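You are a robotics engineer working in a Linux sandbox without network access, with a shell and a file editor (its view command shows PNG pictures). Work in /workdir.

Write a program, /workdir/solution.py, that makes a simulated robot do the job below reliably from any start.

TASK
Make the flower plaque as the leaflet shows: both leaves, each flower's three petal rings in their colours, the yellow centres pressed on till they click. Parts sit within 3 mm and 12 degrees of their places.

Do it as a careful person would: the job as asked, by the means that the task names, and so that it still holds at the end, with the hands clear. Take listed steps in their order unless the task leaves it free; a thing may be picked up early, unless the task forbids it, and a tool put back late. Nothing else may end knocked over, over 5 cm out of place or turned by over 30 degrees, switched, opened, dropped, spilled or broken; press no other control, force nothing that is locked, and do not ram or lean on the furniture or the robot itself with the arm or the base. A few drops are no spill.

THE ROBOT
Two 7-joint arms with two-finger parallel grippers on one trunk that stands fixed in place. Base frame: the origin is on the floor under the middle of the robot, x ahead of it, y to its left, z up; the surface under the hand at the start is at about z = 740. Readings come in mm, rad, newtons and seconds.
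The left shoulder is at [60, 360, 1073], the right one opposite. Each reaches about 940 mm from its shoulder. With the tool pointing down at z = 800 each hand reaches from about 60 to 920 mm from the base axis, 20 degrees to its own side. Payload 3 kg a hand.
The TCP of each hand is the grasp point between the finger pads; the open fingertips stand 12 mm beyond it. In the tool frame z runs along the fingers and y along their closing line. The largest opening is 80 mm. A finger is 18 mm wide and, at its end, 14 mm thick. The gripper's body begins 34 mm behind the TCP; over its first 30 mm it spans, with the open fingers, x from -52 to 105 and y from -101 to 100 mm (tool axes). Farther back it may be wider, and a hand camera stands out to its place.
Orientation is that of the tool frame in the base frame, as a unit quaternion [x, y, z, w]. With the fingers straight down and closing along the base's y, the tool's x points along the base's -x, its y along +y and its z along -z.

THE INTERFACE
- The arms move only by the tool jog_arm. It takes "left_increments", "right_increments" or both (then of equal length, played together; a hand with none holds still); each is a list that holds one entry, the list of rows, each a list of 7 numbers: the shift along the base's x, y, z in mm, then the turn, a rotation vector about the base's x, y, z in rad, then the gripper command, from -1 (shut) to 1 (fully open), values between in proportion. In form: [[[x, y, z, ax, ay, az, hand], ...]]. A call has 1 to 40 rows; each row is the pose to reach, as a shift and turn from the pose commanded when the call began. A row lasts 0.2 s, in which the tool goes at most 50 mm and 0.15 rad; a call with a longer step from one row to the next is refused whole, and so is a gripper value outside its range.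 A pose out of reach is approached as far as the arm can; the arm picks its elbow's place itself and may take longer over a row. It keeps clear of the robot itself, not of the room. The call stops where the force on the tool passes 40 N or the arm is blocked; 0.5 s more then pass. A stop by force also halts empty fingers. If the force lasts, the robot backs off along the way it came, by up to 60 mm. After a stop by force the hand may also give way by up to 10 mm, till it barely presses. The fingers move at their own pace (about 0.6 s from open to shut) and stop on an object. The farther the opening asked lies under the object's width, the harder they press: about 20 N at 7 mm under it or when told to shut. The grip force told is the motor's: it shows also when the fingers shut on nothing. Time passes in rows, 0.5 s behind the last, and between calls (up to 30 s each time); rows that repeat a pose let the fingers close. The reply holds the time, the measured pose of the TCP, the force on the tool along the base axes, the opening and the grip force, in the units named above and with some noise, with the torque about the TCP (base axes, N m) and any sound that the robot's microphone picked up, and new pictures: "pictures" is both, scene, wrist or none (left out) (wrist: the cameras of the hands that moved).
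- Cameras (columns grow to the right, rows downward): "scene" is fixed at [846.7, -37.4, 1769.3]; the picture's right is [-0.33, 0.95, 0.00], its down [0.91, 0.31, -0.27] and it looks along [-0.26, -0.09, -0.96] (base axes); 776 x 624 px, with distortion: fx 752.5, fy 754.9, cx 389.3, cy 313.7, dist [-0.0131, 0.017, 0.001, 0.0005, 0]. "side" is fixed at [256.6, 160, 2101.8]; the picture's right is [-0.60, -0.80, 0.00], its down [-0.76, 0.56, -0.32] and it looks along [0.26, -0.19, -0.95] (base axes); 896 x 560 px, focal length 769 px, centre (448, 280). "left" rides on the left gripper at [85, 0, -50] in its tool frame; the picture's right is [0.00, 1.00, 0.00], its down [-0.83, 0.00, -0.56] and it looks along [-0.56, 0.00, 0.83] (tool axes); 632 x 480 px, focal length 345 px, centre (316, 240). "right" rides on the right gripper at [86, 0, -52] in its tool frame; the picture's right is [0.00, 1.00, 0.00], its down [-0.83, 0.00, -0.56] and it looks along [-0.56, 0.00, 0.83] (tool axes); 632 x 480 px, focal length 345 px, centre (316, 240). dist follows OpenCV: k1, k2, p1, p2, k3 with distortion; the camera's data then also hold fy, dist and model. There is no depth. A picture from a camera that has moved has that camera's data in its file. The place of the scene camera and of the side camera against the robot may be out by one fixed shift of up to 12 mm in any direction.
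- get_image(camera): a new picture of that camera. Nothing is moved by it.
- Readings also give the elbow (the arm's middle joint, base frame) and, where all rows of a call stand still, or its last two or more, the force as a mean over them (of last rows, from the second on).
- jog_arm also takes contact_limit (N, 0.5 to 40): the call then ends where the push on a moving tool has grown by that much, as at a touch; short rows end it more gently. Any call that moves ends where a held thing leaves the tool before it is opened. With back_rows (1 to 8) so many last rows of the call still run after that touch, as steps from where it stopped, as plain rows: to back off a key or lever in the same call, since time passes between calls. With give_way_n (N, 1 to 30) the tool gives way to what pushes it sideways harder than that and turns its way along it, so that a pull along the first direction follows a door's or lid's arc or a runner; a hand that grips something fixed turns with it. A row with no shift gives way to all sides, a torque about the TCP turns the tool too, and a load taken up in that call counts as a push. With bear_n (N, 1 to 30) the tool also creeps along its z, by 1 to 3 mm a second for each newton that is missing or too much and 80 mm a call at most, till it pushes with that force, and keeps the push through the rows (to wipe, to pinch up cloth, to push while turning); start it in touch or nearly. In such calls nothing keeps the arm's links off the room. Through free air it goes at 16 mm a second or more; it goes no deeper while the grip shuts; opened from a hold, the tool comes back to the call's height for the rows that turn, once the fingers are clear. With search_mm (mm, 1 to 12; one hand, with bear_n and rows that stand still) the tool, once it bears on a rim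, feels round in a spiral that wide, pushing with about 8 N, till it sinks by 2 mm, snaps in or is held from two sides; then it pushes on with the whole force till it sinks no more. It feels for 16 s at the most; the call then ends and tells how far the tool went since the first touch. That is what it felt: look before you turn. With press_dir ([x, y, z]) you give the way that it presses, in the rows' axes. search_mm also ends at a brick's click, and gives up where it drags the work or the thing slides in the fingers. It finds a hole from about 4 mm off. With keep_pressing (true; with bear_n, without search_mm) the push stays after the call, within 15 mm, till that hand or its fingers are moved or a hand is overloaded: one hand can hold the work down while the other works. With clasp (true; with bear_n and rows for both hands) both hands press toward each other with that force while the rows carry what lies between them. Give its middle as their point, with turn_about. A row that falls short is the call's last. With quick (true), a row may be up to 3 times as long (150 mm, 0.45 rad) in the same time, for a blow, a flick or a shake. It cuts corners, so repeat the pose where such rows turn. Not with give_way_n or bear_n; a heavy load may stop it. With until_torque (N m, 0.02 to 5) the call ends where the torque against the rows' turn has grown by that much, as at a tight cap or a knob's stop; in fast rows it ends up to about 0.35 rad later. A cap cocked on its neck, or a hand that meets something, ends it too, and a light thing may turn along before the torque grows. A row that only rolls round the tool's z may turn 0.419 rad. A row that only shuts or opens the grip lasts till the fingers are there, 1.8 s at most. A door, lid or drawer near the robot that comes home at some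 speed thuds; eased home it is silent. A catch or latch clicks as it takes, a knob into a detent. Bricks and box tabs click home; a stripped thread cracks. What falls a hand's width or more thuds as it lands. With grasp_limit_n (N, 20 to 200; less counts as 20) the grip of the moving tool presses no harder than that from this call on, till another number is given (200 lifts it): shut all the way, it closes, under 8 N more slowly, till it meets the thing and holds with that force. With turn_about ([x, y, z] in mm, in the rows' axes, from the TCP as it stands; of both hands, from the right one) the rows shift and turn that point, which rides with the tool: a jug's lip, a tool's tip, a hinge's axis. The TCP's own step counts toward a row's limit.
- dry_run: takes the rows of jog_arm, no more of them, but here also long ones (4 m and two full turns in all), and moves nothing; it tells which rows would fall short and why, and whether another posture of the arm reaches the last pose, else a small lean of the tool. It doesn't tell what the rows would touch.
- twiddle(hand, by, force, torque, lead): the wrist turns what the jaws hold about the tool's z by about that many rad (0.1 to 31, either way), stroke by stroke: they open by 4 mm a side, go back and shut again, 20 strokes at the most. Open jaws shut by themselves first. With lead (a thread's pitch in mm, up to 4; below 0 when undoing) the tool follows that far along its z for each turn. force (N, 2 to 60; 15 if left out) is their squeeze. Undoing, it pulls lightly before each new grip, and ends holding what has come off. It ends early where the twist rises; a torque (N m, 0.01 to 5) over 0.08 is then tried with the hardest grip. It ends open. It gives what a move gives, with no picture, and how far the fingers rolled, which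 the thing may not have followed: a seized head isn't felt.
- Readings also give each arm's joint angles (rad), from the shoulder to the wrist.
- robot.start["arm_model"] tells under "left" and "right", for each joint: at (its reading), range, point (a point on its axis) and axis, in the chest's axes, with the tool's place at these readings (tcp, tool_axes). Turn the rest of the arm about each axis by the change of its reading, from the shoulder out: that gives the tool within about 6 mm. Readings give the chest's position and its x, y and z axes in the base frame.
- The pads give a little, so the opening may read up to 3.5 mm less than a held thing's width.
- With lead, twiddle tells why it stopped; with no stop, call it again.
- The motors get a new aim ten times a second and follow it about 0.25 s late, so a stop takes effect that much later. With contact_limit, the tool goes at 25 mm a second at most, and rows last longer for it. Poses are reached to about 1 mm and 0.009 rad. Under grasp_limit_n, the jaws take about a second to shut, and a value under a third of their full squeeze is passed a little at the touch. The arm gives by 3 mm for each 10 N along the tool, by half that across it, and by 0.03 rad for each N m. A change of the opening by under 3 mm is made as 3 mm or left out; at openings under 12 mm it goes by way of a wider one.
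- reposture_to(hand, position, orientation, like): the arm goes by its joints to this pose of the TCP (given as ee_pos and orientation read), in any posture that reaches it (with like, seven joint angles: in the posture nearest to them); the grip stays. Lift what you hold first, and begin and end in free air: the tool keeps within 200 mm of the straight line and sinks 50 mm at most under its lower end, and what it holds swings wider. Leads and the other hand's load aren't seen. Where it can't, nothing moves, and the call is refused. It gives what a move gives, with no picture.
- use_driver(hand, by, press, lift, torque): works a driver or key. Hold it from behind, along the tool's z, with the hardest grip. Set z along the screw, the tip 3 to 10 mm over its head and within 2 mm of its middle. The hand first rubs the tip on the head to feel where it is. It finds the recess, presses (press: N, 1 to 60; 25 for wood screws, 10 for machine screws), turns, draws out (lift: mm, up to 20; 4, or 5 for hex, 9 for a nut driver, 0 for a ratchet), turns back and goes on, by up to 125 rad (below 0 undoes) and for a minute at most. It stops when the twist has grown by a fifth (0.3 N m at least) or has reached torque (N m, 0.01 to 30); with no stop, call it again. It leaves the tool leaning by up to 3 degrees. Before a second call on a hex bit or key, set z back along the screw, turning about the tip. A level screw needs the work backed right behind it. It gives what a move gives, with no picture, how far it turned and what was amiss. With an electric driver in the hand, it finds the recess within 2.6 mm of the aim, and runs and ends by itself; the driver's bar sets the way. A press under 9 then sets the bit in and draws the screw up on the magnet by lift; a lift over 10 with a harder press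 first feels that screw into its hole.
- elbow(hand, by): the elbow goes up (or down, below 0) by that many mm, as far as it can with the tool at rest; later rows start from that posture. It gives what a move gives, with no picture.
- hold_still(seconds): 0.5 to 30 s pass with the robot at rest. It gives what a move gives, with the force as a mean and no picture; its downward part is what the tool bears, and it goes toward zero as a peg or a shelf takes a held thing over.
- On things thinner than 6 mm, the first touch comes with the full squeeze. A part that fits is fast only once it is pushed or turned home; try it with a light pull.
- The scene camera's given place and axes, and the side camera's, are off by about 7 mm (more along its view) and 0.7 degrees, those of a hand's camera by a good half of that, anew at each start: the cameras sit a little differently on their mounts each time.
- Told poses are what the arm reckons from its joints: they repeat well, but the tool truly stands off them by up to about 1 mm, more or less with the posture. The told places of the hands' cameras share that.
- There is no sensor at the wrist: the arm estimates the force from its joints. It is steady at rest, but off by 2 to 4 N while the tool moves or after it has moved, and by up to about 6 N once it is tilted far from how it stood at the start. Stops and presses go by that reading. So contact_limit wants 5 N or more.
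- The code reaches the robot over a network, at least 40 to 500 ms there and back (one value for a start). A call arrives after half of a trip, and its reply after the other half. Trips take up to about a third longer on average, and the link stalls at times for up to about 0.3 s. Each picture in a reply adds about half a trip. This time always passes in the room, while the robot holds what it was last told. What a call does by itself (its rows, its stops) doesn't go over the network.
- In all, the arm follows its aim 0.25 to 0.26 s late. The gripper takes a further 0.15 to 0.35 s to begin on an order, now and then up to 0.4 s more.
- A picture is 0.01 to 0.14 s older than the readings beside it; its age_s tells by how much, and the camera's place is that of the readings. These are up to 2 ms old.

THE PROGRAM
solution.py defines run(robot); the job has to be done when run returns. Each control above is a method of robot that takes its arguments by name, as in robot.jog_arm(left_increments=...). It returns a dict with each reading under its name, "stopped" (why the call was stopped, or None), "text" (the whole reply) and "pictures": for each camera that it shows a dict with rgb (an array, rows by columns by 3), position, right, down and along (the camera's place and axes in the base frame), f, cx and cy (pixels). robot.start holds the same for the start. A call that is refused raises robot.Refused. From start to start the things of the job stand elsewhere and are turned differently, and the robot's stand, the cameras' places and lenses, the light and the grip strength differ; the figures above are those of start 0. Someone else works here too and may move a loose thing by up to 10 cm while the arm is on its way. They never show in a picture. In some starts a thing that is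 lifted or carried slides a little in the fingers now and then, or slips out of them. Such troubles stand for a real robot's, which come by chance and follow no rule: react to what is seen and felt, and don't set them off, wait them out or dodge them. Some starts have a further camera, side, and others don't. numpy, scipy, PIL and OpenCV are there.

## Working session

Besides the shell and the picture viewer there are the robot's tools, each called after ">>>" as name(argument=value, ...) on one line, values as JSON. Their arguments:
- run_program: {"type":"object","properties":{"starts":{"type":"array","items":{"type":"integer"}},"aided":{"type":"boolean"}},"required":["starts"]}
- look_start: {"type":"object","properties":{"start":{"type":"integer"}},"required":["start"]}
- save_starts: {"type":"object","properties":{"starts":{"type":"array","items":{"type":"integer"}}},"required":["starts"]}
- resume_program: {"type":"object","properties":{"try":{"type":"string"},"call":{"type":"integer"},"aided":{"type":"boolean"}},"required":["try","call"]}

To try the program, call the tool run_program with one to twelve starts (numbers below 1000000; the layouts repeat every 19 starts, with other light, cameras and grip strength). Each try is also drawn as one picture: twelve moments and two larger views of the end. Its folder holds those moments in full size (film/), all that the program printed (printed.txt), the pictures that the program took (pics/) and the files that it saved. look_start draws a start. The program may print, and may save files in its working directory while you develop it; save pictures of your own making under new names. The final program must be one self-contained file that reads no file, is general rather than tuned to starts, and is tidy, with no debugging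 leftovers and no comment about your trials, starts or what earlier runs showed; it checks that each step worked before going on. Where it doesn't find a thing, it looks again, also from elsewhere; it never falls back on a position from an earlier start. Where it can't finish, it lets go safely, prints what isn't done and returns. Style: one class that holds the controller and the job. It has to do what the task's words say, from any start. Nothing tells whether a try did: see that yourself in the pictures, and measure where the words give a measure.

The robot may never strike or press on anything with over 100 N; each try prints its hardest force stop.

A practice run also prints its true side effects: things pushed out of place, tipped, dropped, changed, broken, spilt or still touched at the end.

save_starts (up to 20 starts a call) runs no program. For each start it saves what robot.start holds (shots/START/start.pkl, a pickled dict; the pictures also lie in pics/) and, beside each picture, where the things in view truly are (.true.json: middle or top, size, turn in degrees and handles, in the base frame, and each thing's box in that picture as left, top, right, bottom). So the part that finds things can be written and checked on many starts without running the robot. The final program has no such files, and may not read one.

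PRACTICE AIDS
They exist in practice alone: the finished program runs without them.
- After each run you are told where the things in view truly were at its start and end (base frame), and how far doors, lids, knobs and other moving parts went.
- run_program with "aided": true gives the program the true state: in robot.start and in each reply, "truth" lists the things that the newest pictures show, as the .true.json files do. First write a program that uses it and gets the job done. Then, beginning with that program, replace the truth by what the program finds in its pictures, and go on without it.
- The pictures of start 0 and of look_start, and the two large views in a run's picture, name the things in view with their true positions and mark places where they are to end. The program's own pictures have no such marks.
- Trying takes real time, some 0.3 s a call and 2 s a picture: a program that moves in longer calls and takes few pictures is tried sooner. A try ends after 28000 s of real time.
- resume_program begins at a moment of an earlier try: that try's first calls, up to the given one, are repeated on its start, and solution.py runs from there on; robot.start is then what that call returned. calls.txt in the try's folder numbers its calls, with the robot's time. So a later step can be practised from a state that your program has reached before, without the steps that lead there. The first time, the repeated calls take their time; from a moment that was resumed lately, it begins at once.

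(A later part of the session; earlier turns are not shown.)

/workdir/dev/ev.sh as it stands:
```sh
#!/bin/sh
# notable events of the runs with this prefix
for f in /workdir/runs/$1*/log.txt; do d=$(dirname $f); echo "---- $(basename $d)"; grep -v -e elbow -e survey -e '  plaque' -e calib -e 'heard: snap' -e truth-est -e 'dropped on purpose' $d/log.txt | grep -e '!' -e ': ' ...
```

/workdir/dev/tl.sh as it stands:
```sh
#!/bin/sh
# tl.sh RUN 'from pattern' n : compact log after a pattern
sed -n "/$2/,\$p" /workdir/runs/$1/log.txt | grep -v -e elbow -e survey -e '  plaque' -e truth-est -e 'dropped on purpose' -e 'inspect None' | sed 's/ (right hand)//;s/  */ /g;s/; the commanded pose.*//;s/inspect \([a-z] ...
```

>>> run_program(starts=[113,114,115,116,117,118], aided=true)

```text
start 113: the program ran to its end; ended at 1028 s after 390 calls; force stops 0; side effects: none; picture: runs/019_start113/film.png
truly, at the start (base frame, mm): die-cut leaf middle [818.0, -125.0, 757.0], turned -87.0 degrees; die-cut leaf middle [818.0, -235.0, 757.0], turned -94.0 degrees; large pink petal ring middle [582.0, -273.0, 753.0], turned 172.0 degrees; large cream petal ring middle [626.0, 112.0, 754.0], turned -162.0 degrees; large purple petal ring middle [839.0, -16.0, 754.0], turned 120.0 degrees; medium cream petal ring middle [713.0, 12.0, 753.0], turned 128.0 degrees; medium purple petal ring middle [660.0, -493.0, 753.0], turned -116.0 degrees; medium pink petal ring middle [775.0, -510.0, 747.0], turned 121.0 degrees; small purple petal ring middle [785.0, -362.0, 752.0], turned -153.0 degrees; small pink petal ring middle [579.0, -75.0, 748.0], turned 90.0 degrees; small cream petal ring middle [654.0, -431.0, 752.0], turned 177.0 degrees; flower centre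 middle [631.0, -326.0, 755.0], turned 153.0 degrees; flower centre middle [606.0, 15.0, 755.0], turned -174.0 degrees; flower centre middle [572.0, -390.0, 747.0], turned -22.0 degrees; tag-shaped plaque middle [713.0, -180.0, 765.0], turned -90.0 degrees; flower project board middle [725.0, -180.0, 748.0], turned -90.0 degrees
truly, at the end (base frame, mm): die-cut leaf middle [682.0, -195.0, 761.0], turned 98.0 degrees; die-cut leaf middle [744.0, -126.0, 761.0], turned 75.0 degrees; large pink petal ring middle [700.0, -114.0, 766.0], turned 149.0 degrees; large cream petal ring middle [731.0, -185.0, 766.0], turned 161.0 degrees; large purple petal ring middle [699.0, -259.0, 766.0], turned 110.0 degrees; medium cream petal ring middle [699.0, -113.0, 770.0], turned 120.0 degrees; medium purple petal ring middle [732.0, -186.0, 770.0], turned -109.0 degrees; medium pink petal ring middle [700.0, -259.0, 770.0], turned -159.0 degrees; small purple petal ring middle [700.0, -113.0, 774.0], turned -150.0 degrees; small pink petal ring middle [732.0, -185.0, 774.0], turned 101.0 degrees; small cream petal ring middle [699.0, -259.0, 774.0], turned -68.0 degrees; flower centre middle [731.0, -185.0, 783.0], turned 165.0 degrees; flower centre middle [699.0, -259.0, 783.0], turned 26.0 degrees; flower centre middle [700.0, -113.0, 783.0], turned -1.0 degrees
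steps done 14 real 1403 cpu 86

start 114: the program ran to its end; ended at 832 s after 356 calls; force stops 0; side effects: none; picture: runs/019_start114/film.png
truly, at the start (base frame, mm): die-cut leaf middle [768.0, -75.0, 757.0], turned -87.0 degrees; die-cut leaf middle [768.0, -185.0, 757.0], turned -94.0 degrees; large pink petal ring middle [676.0, -397.0, 754.0], turned -3.0 degrees; large cream petal ring middle [763.0, 155.0, 754.0], turned -6.0 degrees; large purple petal ring middle [726.0, 41.0, 754.0], turned 172.0 degrees; medium cream petal ring middle [529.0, -85.0, 750.0], turned 110.0 degrees; medium purple petal ring middle [642.0, -322.0, 753.0], turned 55.0 degrees; medium pink petal ring middle [785.0, -396.0, 753.0], turned -58.0 degrees; small purple petal ring middle [814.0, -270.0, 752.0], turned 113.0 degrees; small pink petal ring middle [526.0, 42.0, 746.0], turned 160.0 degrees; small cream petal ring middle [608.0, -402.0, 752.0], turned -4.0 degrees; flower centre middle [577.0, -273.0, 755.0], turned -2.0 degrees; flower centre middle [547.0, 166.0, 755.0], turned -32.0 degrees; flower centre middle [619.0, 75.0, 755.0], turned -161.0 degrees; tag-shaped plaque middle [663.0, -130.0, 765.0], turned -90.0 degrees; flower project board middle [675.0, -130.0, 748.0], turned -90.0 degrees
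truly, at the end (base frame, mm): die-cut leaf middle [631.0, -145.0, 761.0], turned 99.0 degrees; die-cut leaf middle [693.0, -76.0, 761.0], turned 75.0 degrees; large pink petal ring middle [649.0, -64.0, 766.0], turned 30.0 degrees; large cream petal ring middle [681.0, -135.0, 766.0], turned -19.0 degrees; large purple petal ring middle [650.0, -209.0, 766.0], turned 173.0 degrees; medium cream petal ring middle [649.0, -64.0, 770.0], turned 121.0 degrees; medium purple petal ring middle [681.0, -136.0, 770.0], turned 72.0 degrees; medium pink petal ring middle [649.0, -209.0, 770.0], turned -37.0 degrees; small purple petal ring middle [648.0, -64.0, 774.0], turned 151.0 degrees; small pink petal ring middle [681.0, -136.0, 774.0], turned 161.0 degrees; small cream petal ring middle [649.0, -210.0, 774.0], turned -8.0 degrees; flower centre middle [649.0, -64.0, 783.0], turned 19.0 degrees; flower centre middle [650.0, -210.0, 783.0], turned -70.0 degrees; flower centre middle [681.0, -136.0, 783.0], turned 171.0 degrees
steps done 14 real 1022 cpu 70

start 115: the program ran to its end; ended at 1066 s after 445 calls; force stops 0; side effects: none; picture: runs/019_start115/film.png
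truly, at the start (base frame, mm): die-cut leaf middle [718.0, -125.0, 757.0], turned -87.0 degrees; die-cut leaf middle [718.0, -235.0, 757.0], turned -94.0 degrees; large pink petal ring middle [530.0, -368.0, 754.0], turned -90.0 degrees; large cream petal ring middle [632.0, 148.0, 750.0], turned 2.0 degrees; large purple petal ring middle [663.0, 37.0, 754.0], turned -9.0 degrees; medium cream petal ring middle [489.0, -44.0, 753.0], turned -20.0 degrees; medium purple petal ring middle [639.0, -349.0, 753.0], turned 172.0 degrees; medium pink petal ring middle [499.0, -297.0, 753.0], turned 140.0 degrees; small purple petal ring middle [742.0, -306.0, 752.0], turned 29.0 degrees; small pink petal ring middle [764.0, 93.0, 752.0], turned -2.0 degrees; small cream petal ring middle [538.0, -458.0, 752.0], turned -43.0 degrees; flower centre middle [520.0, 72.0, 755.0], turned 69.0 degrees; flower centre middle [577.0, 108.0, 755.0], turned -107.0 degrees; flower centre middle [507.0, -229.0, 755.0], turned -54.0 degrees; tag-shaped plaque middle [613.0, -180.0, 765.0], turned -90.0 degrees; flower project board middle [625.0, -180.0, 748.0], turned -90.0 degrees
truly, at the end (base frame, mm): die-cut leaf middle [582.0, -194.0, 761.0], turned 98.0 degrees; die-cut leaf middle [646.0, -125.0, 761.0], turned 74.0 degrees; large pink petal ring middle [602.0, -113.0, 766.0], turned -28.0 degrees; large cream petal ring middle [633.0, -185.0, 766.0], turned -20.0 degrees; large purple petal ring middle [599.0, -259.0, 766.0], turned -9.0 degrees; medium cream petal ring middle [602.0, -113.0, 770.0], turned -61.0 degrees; medium purple petal ring middle [632.0, -185.0, 770.0], turned -169.0 degrees; medium pink petal ring middle [599.0, -259.0, 770.0], turned 141.0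 degrees; small purple petal ring middle [602.0, -113.0, 774.0], turned 89.0 degrees; small pink petal ring middle [632.0, -186.0, 774.0], turned -20.0 degrees; small cream petal ring middle [599.0, -259.0, 774.0], turned -11.0 degrees; flower centre middle [633.0, -185.0, 783.0], turned 39.0 degrees; flower centre middle [600.0, -259.0, 783.0], turned 59.0 degrees; flower centre middle [602.0, -113.0, 783.0], turned -36.0 degrees
steps done 14 real 1499 cpu 97

start 116: the program ran to its end; ended at 845 s after 343 calls; force stops 0; side effects: none; picture: runs/019_start116/film.png
truly, at the start (base frame, mm): die-cut leaf middle [718.0, -175.0, 757.0], turned -87.0 degrees; die-cut leaf middle [718.0, -285.0, 757.0], turned -94.0 degrees; large pink petal ring middle [489.0, -431.0, 754.0], turned 25.0 degrees; large cream petal ring middle [617.0, -13.0, 754.0], turned -178.0 degrees; large purple petal ring middle [740.0, -43.0, 754.0], turned -97.0 degrees; medium cream petal ring middle [479.0, -196.0, 749.0], turned -26.0 degrees; medium purple petal ring middle [649.0, -438.0, 753.0], turned 175.0 degrees; medium pink petal ring middle [597.0, -535.0, 753.0], turned 172.0 degrees; small purple petal ring middle [729.0, -360.0, 752.0], turned -180.0 degrees; small pink petal ring middle [532.0, 89.0, 752.0], turned -136.0 degrees; small cream petal ring middle [519.0, -512.0, 752.0], turned 30.0 degrees; flower centre middle [742.0, 15.0, 755.0], turned -99.0 degrees; flower centre middle [514.0, -594.0, 747.0], turned -178.0 degrees; flower centre middle [488.0, -256.0, 755.0], turned 37.0 degrees; tag-shaped plaque middle [613.0, -230.0, 765.0], turned -90.0 degrees; flower project board middle [625.0, -230.0, 748.0], turned -90.0 degrees
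truly, at the end (base frame, mm): die-cut leaf middle [581.0, -245.0, 761.0], turned 99.0 degrees; die-cut leaf middle [644.0, -175.0, 761.0], turned 75.0 degrees; large pink petal ring middle [599.0, -163.0, 766.0], turned 30.0 degrees; large cream petal ring middle [630.0, -236.0, 766.0], turned 161.0 degrees; large purple petal ring middle [599.0, -309.0, 766.0], turned -128.0 degrees; medium cream petal ring middle [599.0, -164.0, 770.0], turned -60.0 degrees; medium purple petal ring middle [631.0, -236.0, 770.0], turned -169.0 degrees; medium pink petal ring middle [599.0, -310.0, 770.0], turned -158.0 degrees; small purple petal ring middle [599.0, -163.0, 774.0], turned -149.0 degrees; small pink petal ring middle [631.0, -236.0, 774.0], turned 161.0 degrees; small cream petal ring middle [599.0, -310.0, 774.0], turned 52.0 degrees; flower centre middle [599.0, -310.0, 783.0], turned -137.0 degrees; flower centre middle [631.0, -236.0, 783.0], turned 138.0 degrees; flower centre middle [599.0, -164.0, 783.0], turned 34.0 degrees; tag-shaped plaque middle [613.0, -230.0, 765.0], turned -90.0 degrees
steps done 14 real 1029 cpu 65

start 117: the program ran to its end; ended at 1120 s after 443 calls; force stops 0; side effects: none; picture: runs/019_start117/film.png
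truly, at the start (base frame, mm): die-cut leaf middle [768.0, -75.0, 757.0], turned -87.0 degrees; die-cut leaf middle [768.0, -185.0, 757.0], turned -94.0 degrees; large pink petal ring middle [527.0, -249.0, 750.0], turned -20.0 degrees; large cream petal ring middle [710.0, 176.0, 754.0], turned -47.0 degrees; large purple petal ring middle [798.0, 21.0, 754.0], turned 72.0 degrees; medium cream petal ring middle [565.0, 155.0, 753.0], turned -37.0 degrees; medium purple petal ring middle [761.0, -399.0, 753.0], turned 69.0 degrees; medium pink petal ring middle [667.0, -431.0, 753.0], turned -89.0 degrees; small purple petal ring middle [770.0, -289.0, 752.0], turned 87.0 degrees; small pink petal ring middle [537.0, -5.0, 752.0], turned -36.0 degrees; small cream petal ring middle [543.0, -402.0, 752.0], turned 98.0 degrees; flower centre middle [585.0, -139.0, 755.0], turned 66.0 degrees; flower centre middle [523.0, -307.0, 747.0], turned -26.0 degrees; flower centre middle [646.0, 79.0, 755.0], turned 28.0 degrees; tag-shaped plaque middle [663.0, -130.0, 765.0], turned -90.0 degrees; flower project board middle [675.0, -130.0, 748.0], turned -90.0 degrees
truly, at the end (base frame, mm): die-cut leaf middle [631.0, -145.0, 761.0], turned 99.0 degrees; die-cut leaf middle [694.0, -75.0, 761.0], turned 76.0 degrees; large pink petal ring middle [649.0, -63.0, 766.0], turned 31.0 degrees; large cream petal ring middle [682.0, -135.0, 766.0], turned -79.0 degrees; large purple petal ring middle [649.0, -209.0, 766.0], turned 52.0 degrees; medium cream petal ring middle [649.0, -63.0, 770.0], turned -59.0 degrees; medium purple petal ring middle [681.0, -135.0, 770.0], turned 71.0 degrees; medium pink petal ring middle [649.0, -210.0, 770.0], turned -38.0 degrees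; small purple petal ring middle [648.0, -64.0, 774.0], turned 150.0 degrees; small pink petal ring middle [681.0, -135.0, 774.0], turned -79.0 degrees; small cream petal ring middle [650.0, -209.0, 774.0], turned 113.0 degrees; flower centre middle [681.0, -135.0, 783.0], turned 78.0 degrees; flower centre middle [649.0, -63.0, 783.0], turned 156.0 degrees; flower centre middle [650.0, -209.0, 783.0], turned 10.0 degrees
steps done 14 real 1531 cpu 79

start 118: the program ran to its end; ended at 264 s after 97 calls; force stops 0; side effects: none; picture: runs/019_start118/film.png
truly, at the start (base frame, mm): die-cut leaf middle [818.0, -75.0, 757.0], turned -87.0 degrees; die-cut leaf middle [818.0, -185.0, 757.0], turned -94.0 degrees; large pink petal ring middle [844.0, -416.0, 754.0], turned 116.0 degrees; large cream petal ring middle [633.0, 75.0, 754.0], turned -88.0 degrees; large purple petal ring middle [822.0, 13.0, 754.0], turned -136.0 degrees; medium cream petal ring middle [590.0, -15.0, 753.0], turned 93.0 degrees; medium purple petal ring middle [574.0, -348.0, 747.0], turned -92.0 degrees; medium pink petal ring middle [684.0, -463.0, 746.0], turned -18.0 degrees; small purple petal ring middle [820.0, -260.0, 752.0], turned -117.0 degrees; small pink petal ring middle [805.0, 177.0, 752.0], turned -48.0 degrees; small cream petal ring middle [663.0, -325.0, 752.0], turned 29.0 degrees; flower centre middle [759.0, 139.0, 755.0], turned -169.0 degrees; flower centre middle [623.0, -421.0, 755.0], turned -104.0 degrees; flower centre middle [572.0, -227.0, 747.0], turned -99.0 degrees; tag-shaped plaque middle [713.0, -130.0, 765.0], turned -90.0 degrees; flower project board middle [725.0, -130.0, 748.0], turned -90.0 degrees
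truly, at the end (base frame, mm): die-cut leaf middle [818.0, -75.0, 757.0], turned -87.0 degrees; die-cut leaf middle [743.0, -76.0, 761.0], turned 75.0 degrees; large pink petal ring middle [844.0, -416.0, 754.0], turned 116.0 degrees; large cream petal ring middle [633.0, 75.0, 754.0], turned -88.0 degrees; large purple petal ring middle [822.0, 13.0, 754.0], turned -136.0 degrees; medium cream petal ring middle [590.0, -15.0, 753.0], turned 93.0 degrees; medium purple petal ring middle [574.0, -348.0, 747.0], turned -92.0 degrees; medium pink petal ring middle [684.0, -463.0, 746.0], turned -18.0 degrees; small purple petal ring middle [820.0, -260.0, 752.0], turned -117.0 degrees; small pink petal ring middle [805.0, 177.0, 752.0], turned -48.0 degrees; small cream petal ring middle [663.0, -325.0, 752.0], turned 29.0 degrees; flower centre middle [759.0, 139.0, 755.0], turned -169.0 degrees; flower centre middle [623.0, -421.0, 755.0], turned -104.0 degrees; flower centre middle [572.0, -227.0, 747.0], turned -99.0 degrees
steps done 1 real 296 cpu 46
```

```bash
cd /workdir/dev; ./tl.sh 019_start118 '== leaf 1' 50 150 | grep -v 'contact'; for s in 113 114 115 116 117; do echo "-- $s"; grep -c DROP /workdir/runs/019_start$s/log.txt; ./ev.sh 019_start$s 80 | grep -v -e 'set down' -e DROP -e '----' -e 'it is not between' | cut -c1-110; done
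```

```text
c28 v20] == leaf 1
c29 v21] leaf [ 817.29 -185.11 756.73] yaw -94.3 tilt 0.0 m 0.94 nv 1
c29 v21] grasp right cost 2.2 True room 6.8 jaws 44 lean 0 rel 0 wrist -153 spare 9
c35 v22] picked 27.2 11.5
c38 v22] ! DROP [36.31 95.84 32.57]
c43 v23] leaf [ 816.65 -185.72 756.73] yaw -92.6 tilt 0.0 m 0.90 nv 1
c43 v23] grasp right cost 0.8 True room 7.0 jaws 44 lean 0 rel 0 wrist -151 spare 11
c48 v24] picked 27.2 11.0
c50 v25] hold [-0.24 0.19 -0.28 -0.15 -0.37 -0.08] m 0.92 [ 0.12 0.18 -0.61 -0.33 -0.12 -0.04] m 0.94 27.2
c52 v25] left 2.8 gap 2.3 aim 0 0
c55 v26] leaf 1 off its place [-0.38 0.38 0.3 ] 0.4 tilt 0.4 m 0.92 
c55 v26] == leaf 2
c56 v27] leaf [817.88 -74.82 756.73] yaw -87.1 tilt 0.0 m 0.95 nv 1
c56 v27] ! no grasp [-55.8 105.01 -3. ]
c56 v27] leaf 2: there is no room or reach to take it
c58 v28] leaf [817.57 -74.98 756.73] yaw -87.3 tilt 0.0 m 0.94 nv 1
c58 v28] ! no grasp [-55.64 104.71 -3. ]
c58 v28] leaf 2: there is no room or reach to take it
c60 v29] leaf [817.7 -74.85 756.73] yaw -87.3 tilt 0.0 m 0.95 nv 1
c60 v29] ! no grasp [-55.77 104.84 -3. ]
c60 v29] leaf 2: there is no room or reach to take it
c62 v30] leaf [817.63 -74.99 756.73] yaw -87.2 tilt 0.0 m 0.92 nv 1
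c62 v30] ! no grasp [-55.62 104.76 -3. ]
c62 v30] leaf 2: there is no room or reach to take it
c64 v31] leaf [817.71 -75.12 756.73] yaw -87.2 tilt 0.0 m 0.94 nv 1
c64 v31] ! no grasp [-55.5 104.84 -3. ]
c64 v31] leaf 2: there is no room or reach to take it
c66 v32] leaf [817.67 -75.19 756.73] yaw -87.2 tilt 0.0 m 0.93 nv 1
c66 v32] ! no grasp [-55.43 104.8 -3. ]
c66 v32] leaf 2: there is no room or reach to take it
c68 v33] leaf [817.6 -75.15 756.73] yaw -87.3 tilt 0.0 m 0.94 nv 1
c68 v33] ! no grasp [-55.47 104.74 -3. ]
c68 v33] leaf 2: there is no room or reach to take it
c70 v34] leaf [817.65 -74.77 756.73] yaw -87.2 tilt 0.0 m 0.94 nv 1
c70 v34] ! no grasp [-55.85 104.78 -3. ]
c70 v34] leaf 2: there is no room or reach to take it
c72 v35] leaf [817.77 -74.81 756.73] yaw -87.2 tilt 0.0 m 0.93 nv 1
c72 v35] ! no grasp [-55.81 104.91 -3. ]
c72 v35] leaf 2: there is no room or reach to take it
c74 v36] leaf [817.88 -74.75 756.73] yaw -87.2 tilt 0.0 m 0.94 nv 1
c74 v36] ! no grasp [-55.87 105.02 -3. ]
c74 v36] leaf 2: there is no room or reach to take it
c76 v37] leaf [817.68 -74.84 756.73] yaw -87.2 tilt 0.0 m 0.95 nv 1
c76 v37] ! no grasp [-55.78 104.82 -3. ]
c76 v37] leaf 2: there is no room or reach to take it
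c78 v38] leaf [817.77 -74.96 756.73] yaw -87.2 tilt 0.0 m 0.94 nv 1
c78 v38] ! no grasp [-55.66 104.9 -3. ]
c78 v38] leaf 2: there is no room or reach to take it
c80 v39] leaf [817.76 -75.07 756.73] yaw -87.2 tilt 0.0 m 0.94 nv 1
c80 v39] ! no grasp [-55.55 104.89 -3. ]
-- 113
10
[1023s c389 v124] The plaque is made.
-- 114
9
[828s c355 v113] The plaque is made.
-- 115
11
[1062s c444 v143] The plaque is made.
-- 116
7
[841s c342 v107] The plaque is made.
-- 117
11
[1115s c442 v136] The plaque is made.
```

```bash
cd /workdir/dev; ./tl.sh 013_start4 '== leaf 2' 4 150; ./tl.sh 014_start4 '== leaf 2' 8 150; cat t7.py; grep -n -A14 "def leaf_grips" src/p4.py; grep -n -B1 -A8 "if kind == 'leaf':" src_011/p4.py | sed -n 1,30p
```

```text
from ld import *
from lib import *
import time
def fake(s):
    d,T=shot(s)
    j=PlaqueMaker(Record(start=d)); pl=[t for t in T if 'plaque' in t['name']][0]['centre']
    j.board=j.plaque=frame((pl[0],pl[1],760),turn('z',-90)); j.working='right'
    for t in T:
        n=t['name'].split()
        if 'plaque' in n or 'board' in n: continue
        kind='leaf' if 'leaf' in n else 'centre' if 'centre' in n else n[0]; c=np.array(t['centre'],float)
        R=turn('z',t['yaw'])
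        if t['tilt']>3:
            loc=carry(inverse(j.plaque),c)[:2]-BOARD_MIDDLE; o=np.abs(loc)-BOARD_HALF
            out=np.zeros(3); out[o.argmax()]=np.sign(loc[o.argmax()]); out=j.plaque[:3,:3]@out
            if kind=='centre': out=turn('z',t['yaw'])[:,0]
            R=spin(np.cross(UP,out)*np.radians(t['tilt']))@R
        P=frame(c-R[:,2]*HEIGHT[kind]/2,R)
        if t['tilt']<=3: P[2,3]=t['foot_top_z'][0]
        j.loose.append(Record(kind=kind,colour=n[1] if kind in RINGS else None,pose=P,match=1,views=[]))
    return j
if __name__=='__main__':
    j=fake(0); leaf=[p for p in j.loose if p.kind=='leaf'][1]; print(carry(inverse(j.board),leaf.pose[:3,3]))
    for name,P in dict(between=frame((55,100,-12),turn('z',90)),channel=frame((20,70,-12)),lean=frame((20,68,-6),turn('x',-25)),nearpost=frame((0,1,0)),onpin=frame((20,-30,2),turn('y',5)),rest=frame((55,105,-4))).items():
        leaf.pose=j.board@P; t0=time.time()
        g=j.plan_grasp(leaf,j.steps[0])
        print(name,g and (g.cost,g.direct,g.room),[np.round(s).tolist() for s in slides(j.scene(without=leaf),Record(kind='leaf',pose=P))][:5],time.time()-t0)
129:def leaf_grips(pose, width, yaws, middle, offsets, fault):
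130-    """Ways to hold a leaf by its edge, square to it or more upright, with the fingertips below it or not."""
131-    yaw, pitch_share, roll_share, offset, depth = combinations(yaws, (0, 1), (0, 0.5, 1), offsets, (1, -0.9))
132-    up = np.array([pose[2, :3] @ turn('z', each) for each in yaw])
133-    pitch = pitch_share * np.degrees(np.arctan2(up[:, 0], up[:, 2]))
134-    roll = -roll_share * np.clip(np.degrees(np.arcsin(up[:, 1])), -20, 20)
135-    sunk = depth + width / 2 * np.abs(np.sin(np.radians(roll))) + np.abs(pitch) / 10 * (width < 30)
136-    poses = grip_poses((middle, 0, 0), yaw, pitch, offset * np.where(yaw < 180, 1, -1), sunk, roll)
137-    return width, poses, fault + np.abs([roll / 2, pitch / 5, offset / 3]).sum(0) + 8 * (depth < 0)
138-
139-
140-def grips_from_above(part):
141-    """The ways to hold a part as it lies, in groups by the width that is gripped.
142-
143-    Only to be moved, a leaf may also be taken lengthwise, an upside-down ring by its hub, and a lying centre askew.
103-    """Ways to hold a part: the tool's poses in the part's frame, and what speaks against each."""
104:    if kind == 'leaf':
105-        yaw, roll, depth = combinations((0, 180), (-6, -3, 0, 3, 6), (1, -0.9))
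106-        poses = grip_poses((-5, 0, 0), yaw, 0, 0 * yaw, depth + np.abs(roll) / 12, roll)
107-        return poses, np.abs(roll) / 2 + 8 * (depth < 0)
108-    if kind in RINGS:
109-        yaw, pitch, offset, depth = combinations(range(0, 360, 10), range(-80, 81, 8), (-6, -3, 0, 3, 6), (2.5, 4, 6, 8))
110-        askew = np.abs(wrap(yaw, 60))
111-        wanted = 4 + 5 * np.sin(np.radians(np.abs(pitch))) * (1 - askew / 30)
112-        faults = askew / 20 + np.abs(pitch) / 30 + np.abs(offset) / 3 + np.maximum(wanted - depth, 0.3 * (depth - wanted))
```

```bash
cd /workdir/dev; ls; wc -l src/*.py; cat src/p1.py
```

```text
a.png
a1.py
a2.py
a3.py
a4.py
a5.py
a6.py
a7.py
b.png
ba.pkl
ba1.py
ba2.py
ba3.py
base.py
c1.py
cal0.py
chk.py
e1.py
e2.py
e3.py
e4.py
ed.py
ev.sh
fix1.py
fix10.py
fix2.py
fix3.py
fix4.py
fix5.py
fix6.py
fix7.py
fix8.py
fix9.py
flip.py
full.py
hs.py
ld.py
lib.py
m1.png
m2.png
m3.png
m4.png
misc.py
mk.sh
mont.py
none.py
obs.pkl
q.py
ringfit.py
s1.py
s2.py
s3.py
show.py
src
src_011
src_015
src_017
stress.py
t1.py
t2.py
t3.py
t4.py
t5.py
t6.py
t7.py
t8.py
tl.sh
twist.py
wrap.py
  184 src/p1.py
   99 src/p2.py
  302 src/p3.py
  199 src/p4.py
  693 src/p5.py
 1477 total
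"""Makes the flower plaque: two leaves, then the petal rings by size, then the three yellow centres.

Lengths are in mm and angles in degrees, unless a name says otherwise. A pose is a 4 x 4 matrix.
"""
from functools import lru_cache
from itertools import product, takewhile
from types import SimpleNamespace as Record

import cv2
import numpy as np
from scipy.interpolate import CubicSpline
from scipy.ndimage import center_of_mass
from scipy.optimize import least_squares
from scipy.spatial import cKDTree
from scipy.spatial.transform import Rotation

# ---------------------------------------------------------------------------------------------- the kit
# Plaque frame: origin in the middle of its top, x from the eyelet to the square end, z up. The plaque has some
# play between its rails; the board's frame is that of the plaque as it is first found.
STITCH_LINE = np.array([[118, -49], [118, 49], [-95.85, 49], [-118, 26.9], [-118, -26.9], [-95.85, -49]])
PLAQUE_HALF = np.array([125, 56])
PLAQUE_PLAY = np.array([1.5, 1.5, 0, 0, 0, np.radians(0.8)])
BOARD_MIDDLE, BOARD_HALF = np.array([0, 12]), np.array([320, 140])
BOARD_TOP, TABLE_TOP, RAIL_TOP = -12, -20, -4
LEAF_RESTS = [(-55, 105), (55, 105)]
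EASEL_FOOT = 182
POSTS = [(-66, -14), (6, 18), (80, -14)]
POST_HEIGHT, PIN_HEIGHT, PIN_OFFSET = 22, 4.5, 13

# The leaflet: where each leaf lies and points, each flower's colours from large to small, and its turn.
LEAF_PLACES = [(-54, 30.5, 165), (16, -32, 188)]
FLOWER_COLOURS = [('pink', 'cream', 'purple'), ('cream', 'purple', 'pink'), ('purple', 'pink', 'cream')]
FLOWER_TURNS = [0, 11, 22]
RINGS = ('large', 'medium', 'small')

# A part's frame: origin in the middle of its underside, x along a petal or toward the leaf's tip.
HUB_RADIUS, HUB_HEIGHT, HOLE_RADIUS = 8.0, 5.0, 2.55
PETAL_RIMS = {
    'large': [[8.02, 3.65, 4.1], [10.71, 5.42, 4.95], [14.7, 8.0, 6.55], [19.44, 9.96, 8.6],
              [24.74, 8.36, 10.6], [27.74, 3.05, 11.2], [28.12, 0, 10.9]],
    'medium': [[5.99, 1.16, 3.2], [8.98, 3.69, 4.6], [12.49, 6.38, 6.4], [15.9, 7.8, 8.2],
               [19.25, 6.94, 9.8], [21.36, 3.5, 10.45], [22.07, 0, 10.15]],
    'small': [[7.32, 1.01, 3.45], [8.86, 3.34, 4.7], [10.98, 5.17, 6.05], [12.92, 5.94, 7.25],
              [14.9, 5.16, 8.15], [16.2, 2.54, 8.3], [16.61, 0, 7.95]]}
LEAF_HALF_WIDTHS = [0, 3.2, 6.35, 7.75, 9.15, 10.45, 11.75, 12.25, 12.55, 13.2, 13.85, 13.75, 13.6, 13.8, 13.95, 13.45,
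                    12.9, 12.7, 12.55, 11.75, 10.95, 10.5, 10.0, 9.05, 7.95, 7.35, 6.6, 5.4, 4.45, 3.45, 2.5, 0.7, 0]
RADIUS = {'large': 28, 'medium': 22, 'small': 16.6, 'centre': 7.05, 'leaf': 32}
WIDTH = {'large': 52, 'medium': 41, 'small': 31, 'centre': 14, 'leaf': 28}
HEIGHT = {'large': 11, 'medium': 10.3, 'small': 8.3, 'centre': 14.2, 'leaf': 2}

# -------------------------------------------------------------------------------------------- the robot
HANDS = ('left', 'right')
SIDE = {'left': 1, 'right': -1}
OTHER = {'left': 'right', 'right': 'left'}
FINGERS_DOWN = np.diag([-1.0, 1.0, -1.0])
UP = np.array([0, 0, 1.0])
OVER = np.diag([1.0, -1.0, -1.0, 1.0])
FINGERTIP = 12
TRAVEL_HEIGHT = 68
RIGHT_SHOULDER = np.array([60, -360, 1073])
SQUEEZE = {'large': 9, 'medium': 9, 'small': 9, 'centre': 14, 'leaf': 4}
# Shifts of the aim, in the tool's frame, for one try after another at a post or at the pins.
AIMS = [(0, 0), (0, 0), (1.1, 0), (-1.1, 0), (0, 1), (0, -1), (2.2, 0), (-2.2, 0)]


# --------------------------------------------------------------------------------------------- geometry
def frame(place=(0, 0, 0), axes=np.eye(3)):
    pose = np.eye(4)
    pose[:3, :3], pose[:3, 3] = axes, place
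    return pose


def turn(axis, angle):
    c, s = np.cos(np.radians(angle)), np.sin(np.radians(angle))
    return np.roll([[1, 0, 0], [0, c, -s], [0, s, c]], 'xyz'.index(axis), (0, 1))


def tool_axes(yaw, pitch=0):
    """Fingers down; at yaw 0 the camera is on the robot's side, and a positive pitch raises it."""
    return turn('z', yaw) @ turn('y', pitch) @ FINGERS_DOWN


def spin(rotvec):
    return cv2.Rodrigues(np.array(rotvec, float))[0]


def rotvec(axes):
    return Rotation.from_matrix(axes).as_rotvec()


def rotvec_between(start, end):
    """The smallest turn that takes one direction to another."""
    axis = np.cross(start, end)
    return (unit(axis) if norm(axis) > 1e-6 else np.array([0, 1, 0])) * np.arctan2(norm(axis), start @ end)


def carry(pose, points):
    return np.asarray(points, float) @ pose[:3, :3].T + pose[:3, 3]


def inverse(pose):
    return frame(-pose[:3, 3] @ pose[:3, :3], pose[:3, :3].T)


def shifted(pose, by):
    return frame(pose[:3, 3] + by, pose[:3, :3])


def nudged(pose, step):
    """The pose shifted by step[:3] and turned about its origin by step[3:] (rad), in its parent's axes."""
    return frame(pose[:3, 3] + step[:3], spin(step[3:]) @ pose[:3, :3])


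def difference(pose, other):
    """The step that nudges other to pose."""
    return np.r_[pose[:3, 3] - other[:3, 3], rotvec(pose[:3, :3] @ other[:3, :3].T)]


def norm(vectors):
    return np.linalg.norm(vectors, axis=-1)


def unit(vectors):
    return vectors / (norm(vectors)[..., None] + 1e-12)


def wrap(angle, period=360):
    return (angle + period / 2) % period - period / 2


def heading(axes):
    """The turn about z that is left when the tilt of these axes is taken out."""
    return np.degrees(np.arctan2(axes[..., 1, 0] - axes[..., 0, 1], axes[..., 0, 0] + axes[..., 1, 1]))


def tilt(axes):
    return np.degrees(np.arccos(np.clip(axes[..., 2, 2], -1, 1)))


def out_of_level(axes):
    """The tilt from lying flat on either face."""
    return np.abs(wrap(tilt(axes), 180))


def levelled(pose):
    return frame(pose[:3, 3], turn('z', heading(pose)))


def stiffness(*spreads):
    """Inverse covariance of a pose, from its spreads along (mm) and about (degrees) the three axes."""
    return np.diag(1 / np.r_[spreads[:3], np.radians(spreads[3:])] ** 2)


def project(view, points):
    local = (np.asarray(points, float) - view.camera[:3, 3]) @ view.camera[:3, :3]
    return view.middle + view.focal * local[..., :2] / np.maximum(local[..., 2:], 1)


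def rays(view, pixels):
    local = (np.asarray(pixels, float) - view.middle) / view.focal
    return np.concatenate([local, np.ones_like(local[..., :1])], -1) @ view.camera[:3, :3].T


def on_level(view, pixels, z):
    """Where the rays through these pixels meet the level plane at height z."""
    ray = rays(view, pixels)
    return view.camera[:3, 3] + ray * (z - view.camera[2, 3]) / np.minimum(ray[..., 2:], -0.05)


def sample(image, pixels, outside=cv2.BORDER_REPLICATE):
    pixels = np.asarray(pixels, np.float32)
    values = cv2.remap(image, pixels.reshape(-1, pixels.shape[-2], 2), None, cv2.INTER_LINEAR, borderMode=outside)
    return values.reshape(pixels.shape[:-1] + image.shape[2:])


def disc(size):
    return cv2.getStructuringElement(cv2.MORPH_ELLIPSE, (size, size))


def grid(xs, ys, z=0):
    x, y = np.meshgrid(xs, ys)
    return np.stack([x, y, np.full(x.shape, z)], -1).astype(float)
```

```bash
cd /workdir/dev; cat src/p4.py
```

```text
# --------------------------------------------------------------------------------------- reach and room
def azimuth(hand, place):
    """The direction from the hand's shoulder to a place."""
    return np.degrees(np.arctan2(place[..., 1] - 360 * SIDE[hand], place[..., 0] - 60))


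def wrist_turn(hand, tools):
    """How far the wrist is turned from the middle of its range."""
    return wrap(heading(tools[..., :3, :3] @ FINGERS_DOWN) - azimuth(hand, tools[..., :3, 3]) + 45 * SIDE[hand])


def spare_reach(hand, tools):
    """How much farther the arm could stretch or turn at these poses; below zero where it is out of range."""
    axis = tools[..., :3, 2]
    arm = tools[..., :3, 3] - 207 * axis - (60, 360 * SIDE[hand], 1073)
    along = (arm * axis).sum(-1)
    across = norm(arm - along[..., None] * axis) - 88
    stretch = np.hypot(along, across)
    forearm = np.arccos(np.clip((393 ** 2 + stretch ** 2 - 326 ** 2) / (2 * 393 * stretch), -1, 1))
    wrist_bend = np.degrees(np.arctan2(across, along) - forearm)
    return np.min([719 - stretch, stretch - 200, 3 * (wrist_bend + 15), 162 - np.abs(wrist_turn(hand, tools))], 0)


def glide(hand, start, end, pace):
    """Poses for the rows from start to end; the wrist turns the way that stays within its range."""
    yaws = [wrist_turn(hand, pose) + azimuth(hand, pose[:3, 3]) - 45 * SIDE[hand] for pose in (start, end)]
    leans = [rotvec(pose[:3, :3] @ tool_axes(yaw).T) for yaw, pose in zip(yaws, (start, end))]
    shift, twist, lean = end[:3, 3] - start[:3, 3], yaws[1] - yaws[0], leans[1] - leans[0]
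    rows = int(max(norm(shift) / pace, (abs(np.radians(twist)) + norm(lean)) / 0.14)) + 1
    return [frame(start[:3, 3] + k * shift, spin(leans[0] + k * lean) @ tool_axes(yaws[0] + k * twist))
            for k in np.arange(1, rows + 1) / rows]


SCENE_CORNER = np.array([-520, -400])
STAND_OFF = frame((0, 0, -55))


@lru_cache
def bare_scene():
    """The heights of table, board, rails, plaque and easel, on a 1 mm grid of the board's frame."""
    points = grid(np.arange(1040), np.arange(800))[..., :2] + SCENE_CORNER
    heights = np.full(points.shape[:2], TABLE_TOP, np.float32)
    heights[(np.abs(points - BOARD_MIDDLE) <= BOARD_HALF).all(-1)] = BOARD_TOP
    for rest, side in product(LEAF_RESTS, (-22, 22)):
        heights[(np.abs(points - rest - (side, 0)) <= (4, 21)).all(-1)] = RAIL_TOP
    beyond = np.abs(points) - PLAQUE_HALF
    heights[(beyond.max(-1) >= 0) & (beyond.max(-1) <= 8) & (beyond.min(-1) >= -20)] = RAIL_TOP - 2
    heights[(beyond.max(-1) <= 0) & (np.abs(points[..., 1]) - points[..., 0] <= 156)] = 0
    easel = np.minimum(TABLE_TOP + 1.73 * (points[..., 1] - EASEL_FOOT), 245)
    return np.where(np.abs(points[..., 0]) < 300, np.maximum(heights, easel), heights).astype(np.float32)


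def height_at(heights, points):
    cells = np.clip(np.round(points[..., :2] - SCENE_CORNER).astype(int), 0, np.array(heights.shape[::-1]) - 1)
    return heights[cells[..., 1], cells[..., 0]]


def hull(kind):
    """Points that span a part."""
    if kind == 'centre':
        return np.concatenate([circle(RADIUS[kind], z, 12)[0] for z in (0, HEIGHT[kind])])
    return np.concatenate([rim(kind)[0][::2], rim(kind)[0][::4] * (1, 1, 0) if kind == 'leaf' else circle(HUB_RADIUS, 0, 12)[0]])


def scene_with(things):
    """The heights of the scene with these point sets in it, each grown a little."""
    heights = bare_scene().copy()
    for points in things:
        cover = np.zeros(heights.shape, np.uint8)
        cv2.fillConvexPoly(cover, cv2.convexHull(np.int32(np.round(points[:, :2] - SCENE_CORNER))), 1)
        heights[cover > 0] = np.maximum(heights[cover > 0], points[:, 2].max())
    return cv2.dilate(heights, np.ones((3, 3)))


@lru_cache
def hand_points(jaws):
    """Points on the low surfaces of a hand with this opening; all but the fingertips stand a little proud."""
    fingers = [(x, y, FINGERTIP) for x in range(-9, 10, 3) for y in (-3, 0, 4, 8, 11, 14)]
    fingers += list(product((-9, 9), (-3, 5, 14), (9, 5, 0)))
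    fingers += [(x, y, z) for x in (-11, 0, 11) for y, z in ((18, 2), (21, -10), (25, -22))]
    fingers = np.array(fingers) + (0, jaws / 2, 0)
    palm = [(x, y, z) for x, z in ((-16, -30), (16, -30), (-28, -56), (28, -56)) for y in range(-104, 105, 13)]
    block_and_camera = [(x, y, z) for x, z in ((-54, -34), (-40, -34), (92, -39), (110, -66)) for y in (-18, 0, 18)]
    wrist = list(product((-60, 60), (-60, 60), (-120, -220)))
    return np.concatenate([fingers, fingers * (1, -1, 1), palm, block_and_camera, wrist])


def clearance(heights, tools, points):
    """For tool poses in the board's frame, how far these points of the tool stay above the scene."""
    points = points @ tools[..., :3, :3].swapaxes(-1, -2) + tools[..., None, :3, 3]
    return (points[..., 2] - height_at(heights, points)).min(-1)


def grip_poses(point, yaw, pitch, offset, depth, roll=0):
    """Tool poses that have this point between the pads: offset along their width, depth above their tips."""
    angles = np.stack(np.broadcast_arrays(yaw, pitch, roll), -1)
    poses = np.tile(np.eye(4), (len(angles), 1, 1))
    poses[:, :3, :3] = Rotation.from_euler('ZYX', angles, degrees=True).as_matrix() @ FINGERS_DOWN
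    poses[:, :3, 3] = point - poses[:, :3, 0] * offset[:, None] - poses[:, :3, 2] * (FINGERTIP - depth)[:, None]
    return poses


def combinations(*choices):
    return np.array(list(product(*choices)), float).T


@lru_cache
def grips(kind, upright):
    """Ways to hold a ring or a centre: the tool's poses in the part's frame, and what speaks against each."""
    if kind in RINGS:
        yaw, pitch, offset, depth = combinations(range(0, 360, 10), range(-80, 81, 8), (-6, -3, 0, 3, 6), (2.5, 4, 6, 8))
        askew = np.abs(wrap(yaw, 60))
        wanted = 4 + 5 * np.sin(np.radians(np.abs(pitch))) * (1 - askew / 30)
        faults = askew / 20 + np.abs(pitch) / 30 + np.abs(offset) / 3 + np.maximum(wanted - depth, 0.3 * (depth - wanted))
        return grip_poses((0, 0, HEIGHT[kind] - 0.6), yaw, pitch, offset, depth), faults
    if upright:
        yaw, pitch, offset, depth = combinations(range(0, 360, 15), range(-40, 41, 8), (-4, -2, 0, 2, 4), (1.2, 2.5))
        return grip_poses((0, 0, 9), yaw, pitch, offset, depth), np.abs(pitch) / 20 + np.abs(offset) / 4 + 2.5 - depth
    pitches = [side * pitch for side in (-1, 1) for pitch in range(46, 181, 4)]
    yaw, pitch, offset, depth = combinations(range(0, 360, 5), pitches, (-4, 0, 4), (2.5, 4))
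    return grip_poses((0, 0, 6.5), yaw, pitch, offset, depth), np.abs(pitch) / 4 + np.abs(offset) / 4 + (4 - depth) / 2


def square_grips(kind, period):
    """Tool poses, in a ring's or a leaf's frame, that hold it squarely by its rim: one for each period of a turn."""
    return grip_poses((0, 0, HEIGHT[kind] - 0.6), *combinations(range(0, 360, period), (0,), (0,), (4,)))


def leaf_grips(pose, width, yaws, middle, offsets, fault):
    """Ways to hold a leaf by its edge, square to it or more upright, with the fingertips below it or not."""
    yaw, pitch_share, roll_share, offset, depth = combinations(yaws, (0, 1), (0, 0.5, 1), offsets, (1, -0.9))
    up = np.array([pose[2, :3] @ turn('z', each) for each in yaw])
    pitch = pitch_share * np.degrees(np.arctan2(up[:, 0], up[:, 2]))
    roll = -roll_share * np.clip(np.degrees(np.arcsin(up[:, 1])), -20, 20)
    sunk = depth + width / 2 * np.abs(np.sin(np.radians(roll))) + np.abs(pitch) / 10 * (width < 30)
    poses = grip_poses((middle, 0, 0), yaw, pitch, offset * np.where(yaw < 180, 1, -1), sunk, roll)
    return width, poses, fault + np.abs([roll / 2, pitch / 5, offset / 3]).sum(0) + 8 * (depth < 0)


def grips_from_above(part):
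    """The ways to hold a part as it lies, in groups by the width that is gripped.

    Only to be moved, a leaf may also be taken lengthwise, an upside-down ring by its hub, and a lying centre askew.
    """
    if part.kind == 'leaf':
        return [leaf_grips(part.pose, WIDTH['leaf'], (0, 180), -5, (0, -6, 5, -12, 9), 0),
                leaf_grips(part.pose, 2 * RADIUS['leaf'], (90, 270), 0, (0, -3, 3, -5.5, 5.5), 12)]
    if face_down(part):
        yaw, pitch, offset, depth = combinations(range(0, 360, 10), (-8, 0, 8), (-3, 0, 3), (4,))
        faults = np.abs(wrap(yaw - 30, 60)) / 10 + np.abs(pitch) / 8 + np.abs(offset) / 3
        return [(2 * HUB_RADIUS, OVER @ grip_poses((0, 0, 0), yaw, pitch, offset, depth), faults)]
    ways, faults = grips(part.kind, tilt(part.pose) < 30)
    tools = part.pose @ ways
    keep = tilt(tools) > 132
    if part.kind != 'centre' or not 30 < tilt(part.pose) < 150:
        return [(WIDTH[part.kind], ways[keep], faults[keep])] if keep.any() else []
    keep &= np.abs(tools[:, 2, 1]) < 0.045
    yaw, pitch, offset, depth = combinations(range(0, 360, 10), (-20, 0, 20), (-4, 0, 4), (2.5, 4))
    askew = inverse(part.pose) @ grip_poses(middle_of(part), yaw, pitch, offset, depth)
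    faults = np.r_[faults[keep], 30 + np.abs(pitch) / 10 + np.abs(offset) / 4 - depth / 2]
    return [(WIDTH['centre'], np.r_[ways[keep], askew], faults)]


def slides(heights, part):
    """Level shifts that a part can make without climbing, each with whether the fingers fit round it afterwards."""
    middle = middle_of(part)
    body = np.concatenate([middle + (carry(part.pose, hull(part.kind)) - middle) * share for share in (1, 0.65, 0.3)])
    level = Record(kind=part.kind, pose=levelled(part.pose))
    width, ways, faults = grips_from_above(level)[0]
    tools = level.pose @ ways[np.argsort(faults, kind='stable')[:120]]
    walls, grown = cv2.erode(heights, disc(5)), cv2.dilate(heights, disc(7))
    for direction in circle(1, 0, 36)[0]:
        for shift in np.outer(np.arange(4, 130, 4), direction):
            if (height_at(walls, body + shift) > body[:, 2] + 3).sum() > (height_at(walls, body) > body[:, 2] + 3).sum():
                break
            ground = height_at(heights, body + shift).max()
            borne = height_at(heights, circle(8, 0, 8)[0] + middle + shift).min() == ground
            landed = frame(shift + UP * (ground - part.pose[2, 3])) @ tools
            free = borne and clearance(grown, landed, hand_points(width + 10)).max() > 0.7
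            if norm(shift) > 10 and free:
                yield shift, True
                break
            if 10 < norm(shift) < 34:
                yield shift, False


def leaflet_steps():
    """The parts in the leaflet's order, each with its pose on the plaque and the height of what it goes over."""
    steps = [Record(name=f'leaf {k + 1}', kind='leaf', colour=None, place=frame((x, y, 0), turn('z', yaw)),
                    peg=PIN_HEIGHT, period=360) for k, (x, y, yaw) in enumerate(LEAF_PLACES)]
    for (level, kind), k in product(enumerate(RINGS + ('centre',)), range(3)):
        colour = FLOWER_COLOURS[k][level] if kind in RINGS else None
        name = f'the {kind} {colour} ring' if colour else f'centre {k + 1}'
        place = frame((*POSTS[k], level * HUB_HEIGHT), turn('z', FLOWER_TURNS[k] + 30 * level))
        steps.append(Record(name=name, kind=kind, colour=colour, place=place, peg=POST_HEIGHT - level * HUB_HEIGHT,
                            period=60 if colour else 20))
    return steps
```

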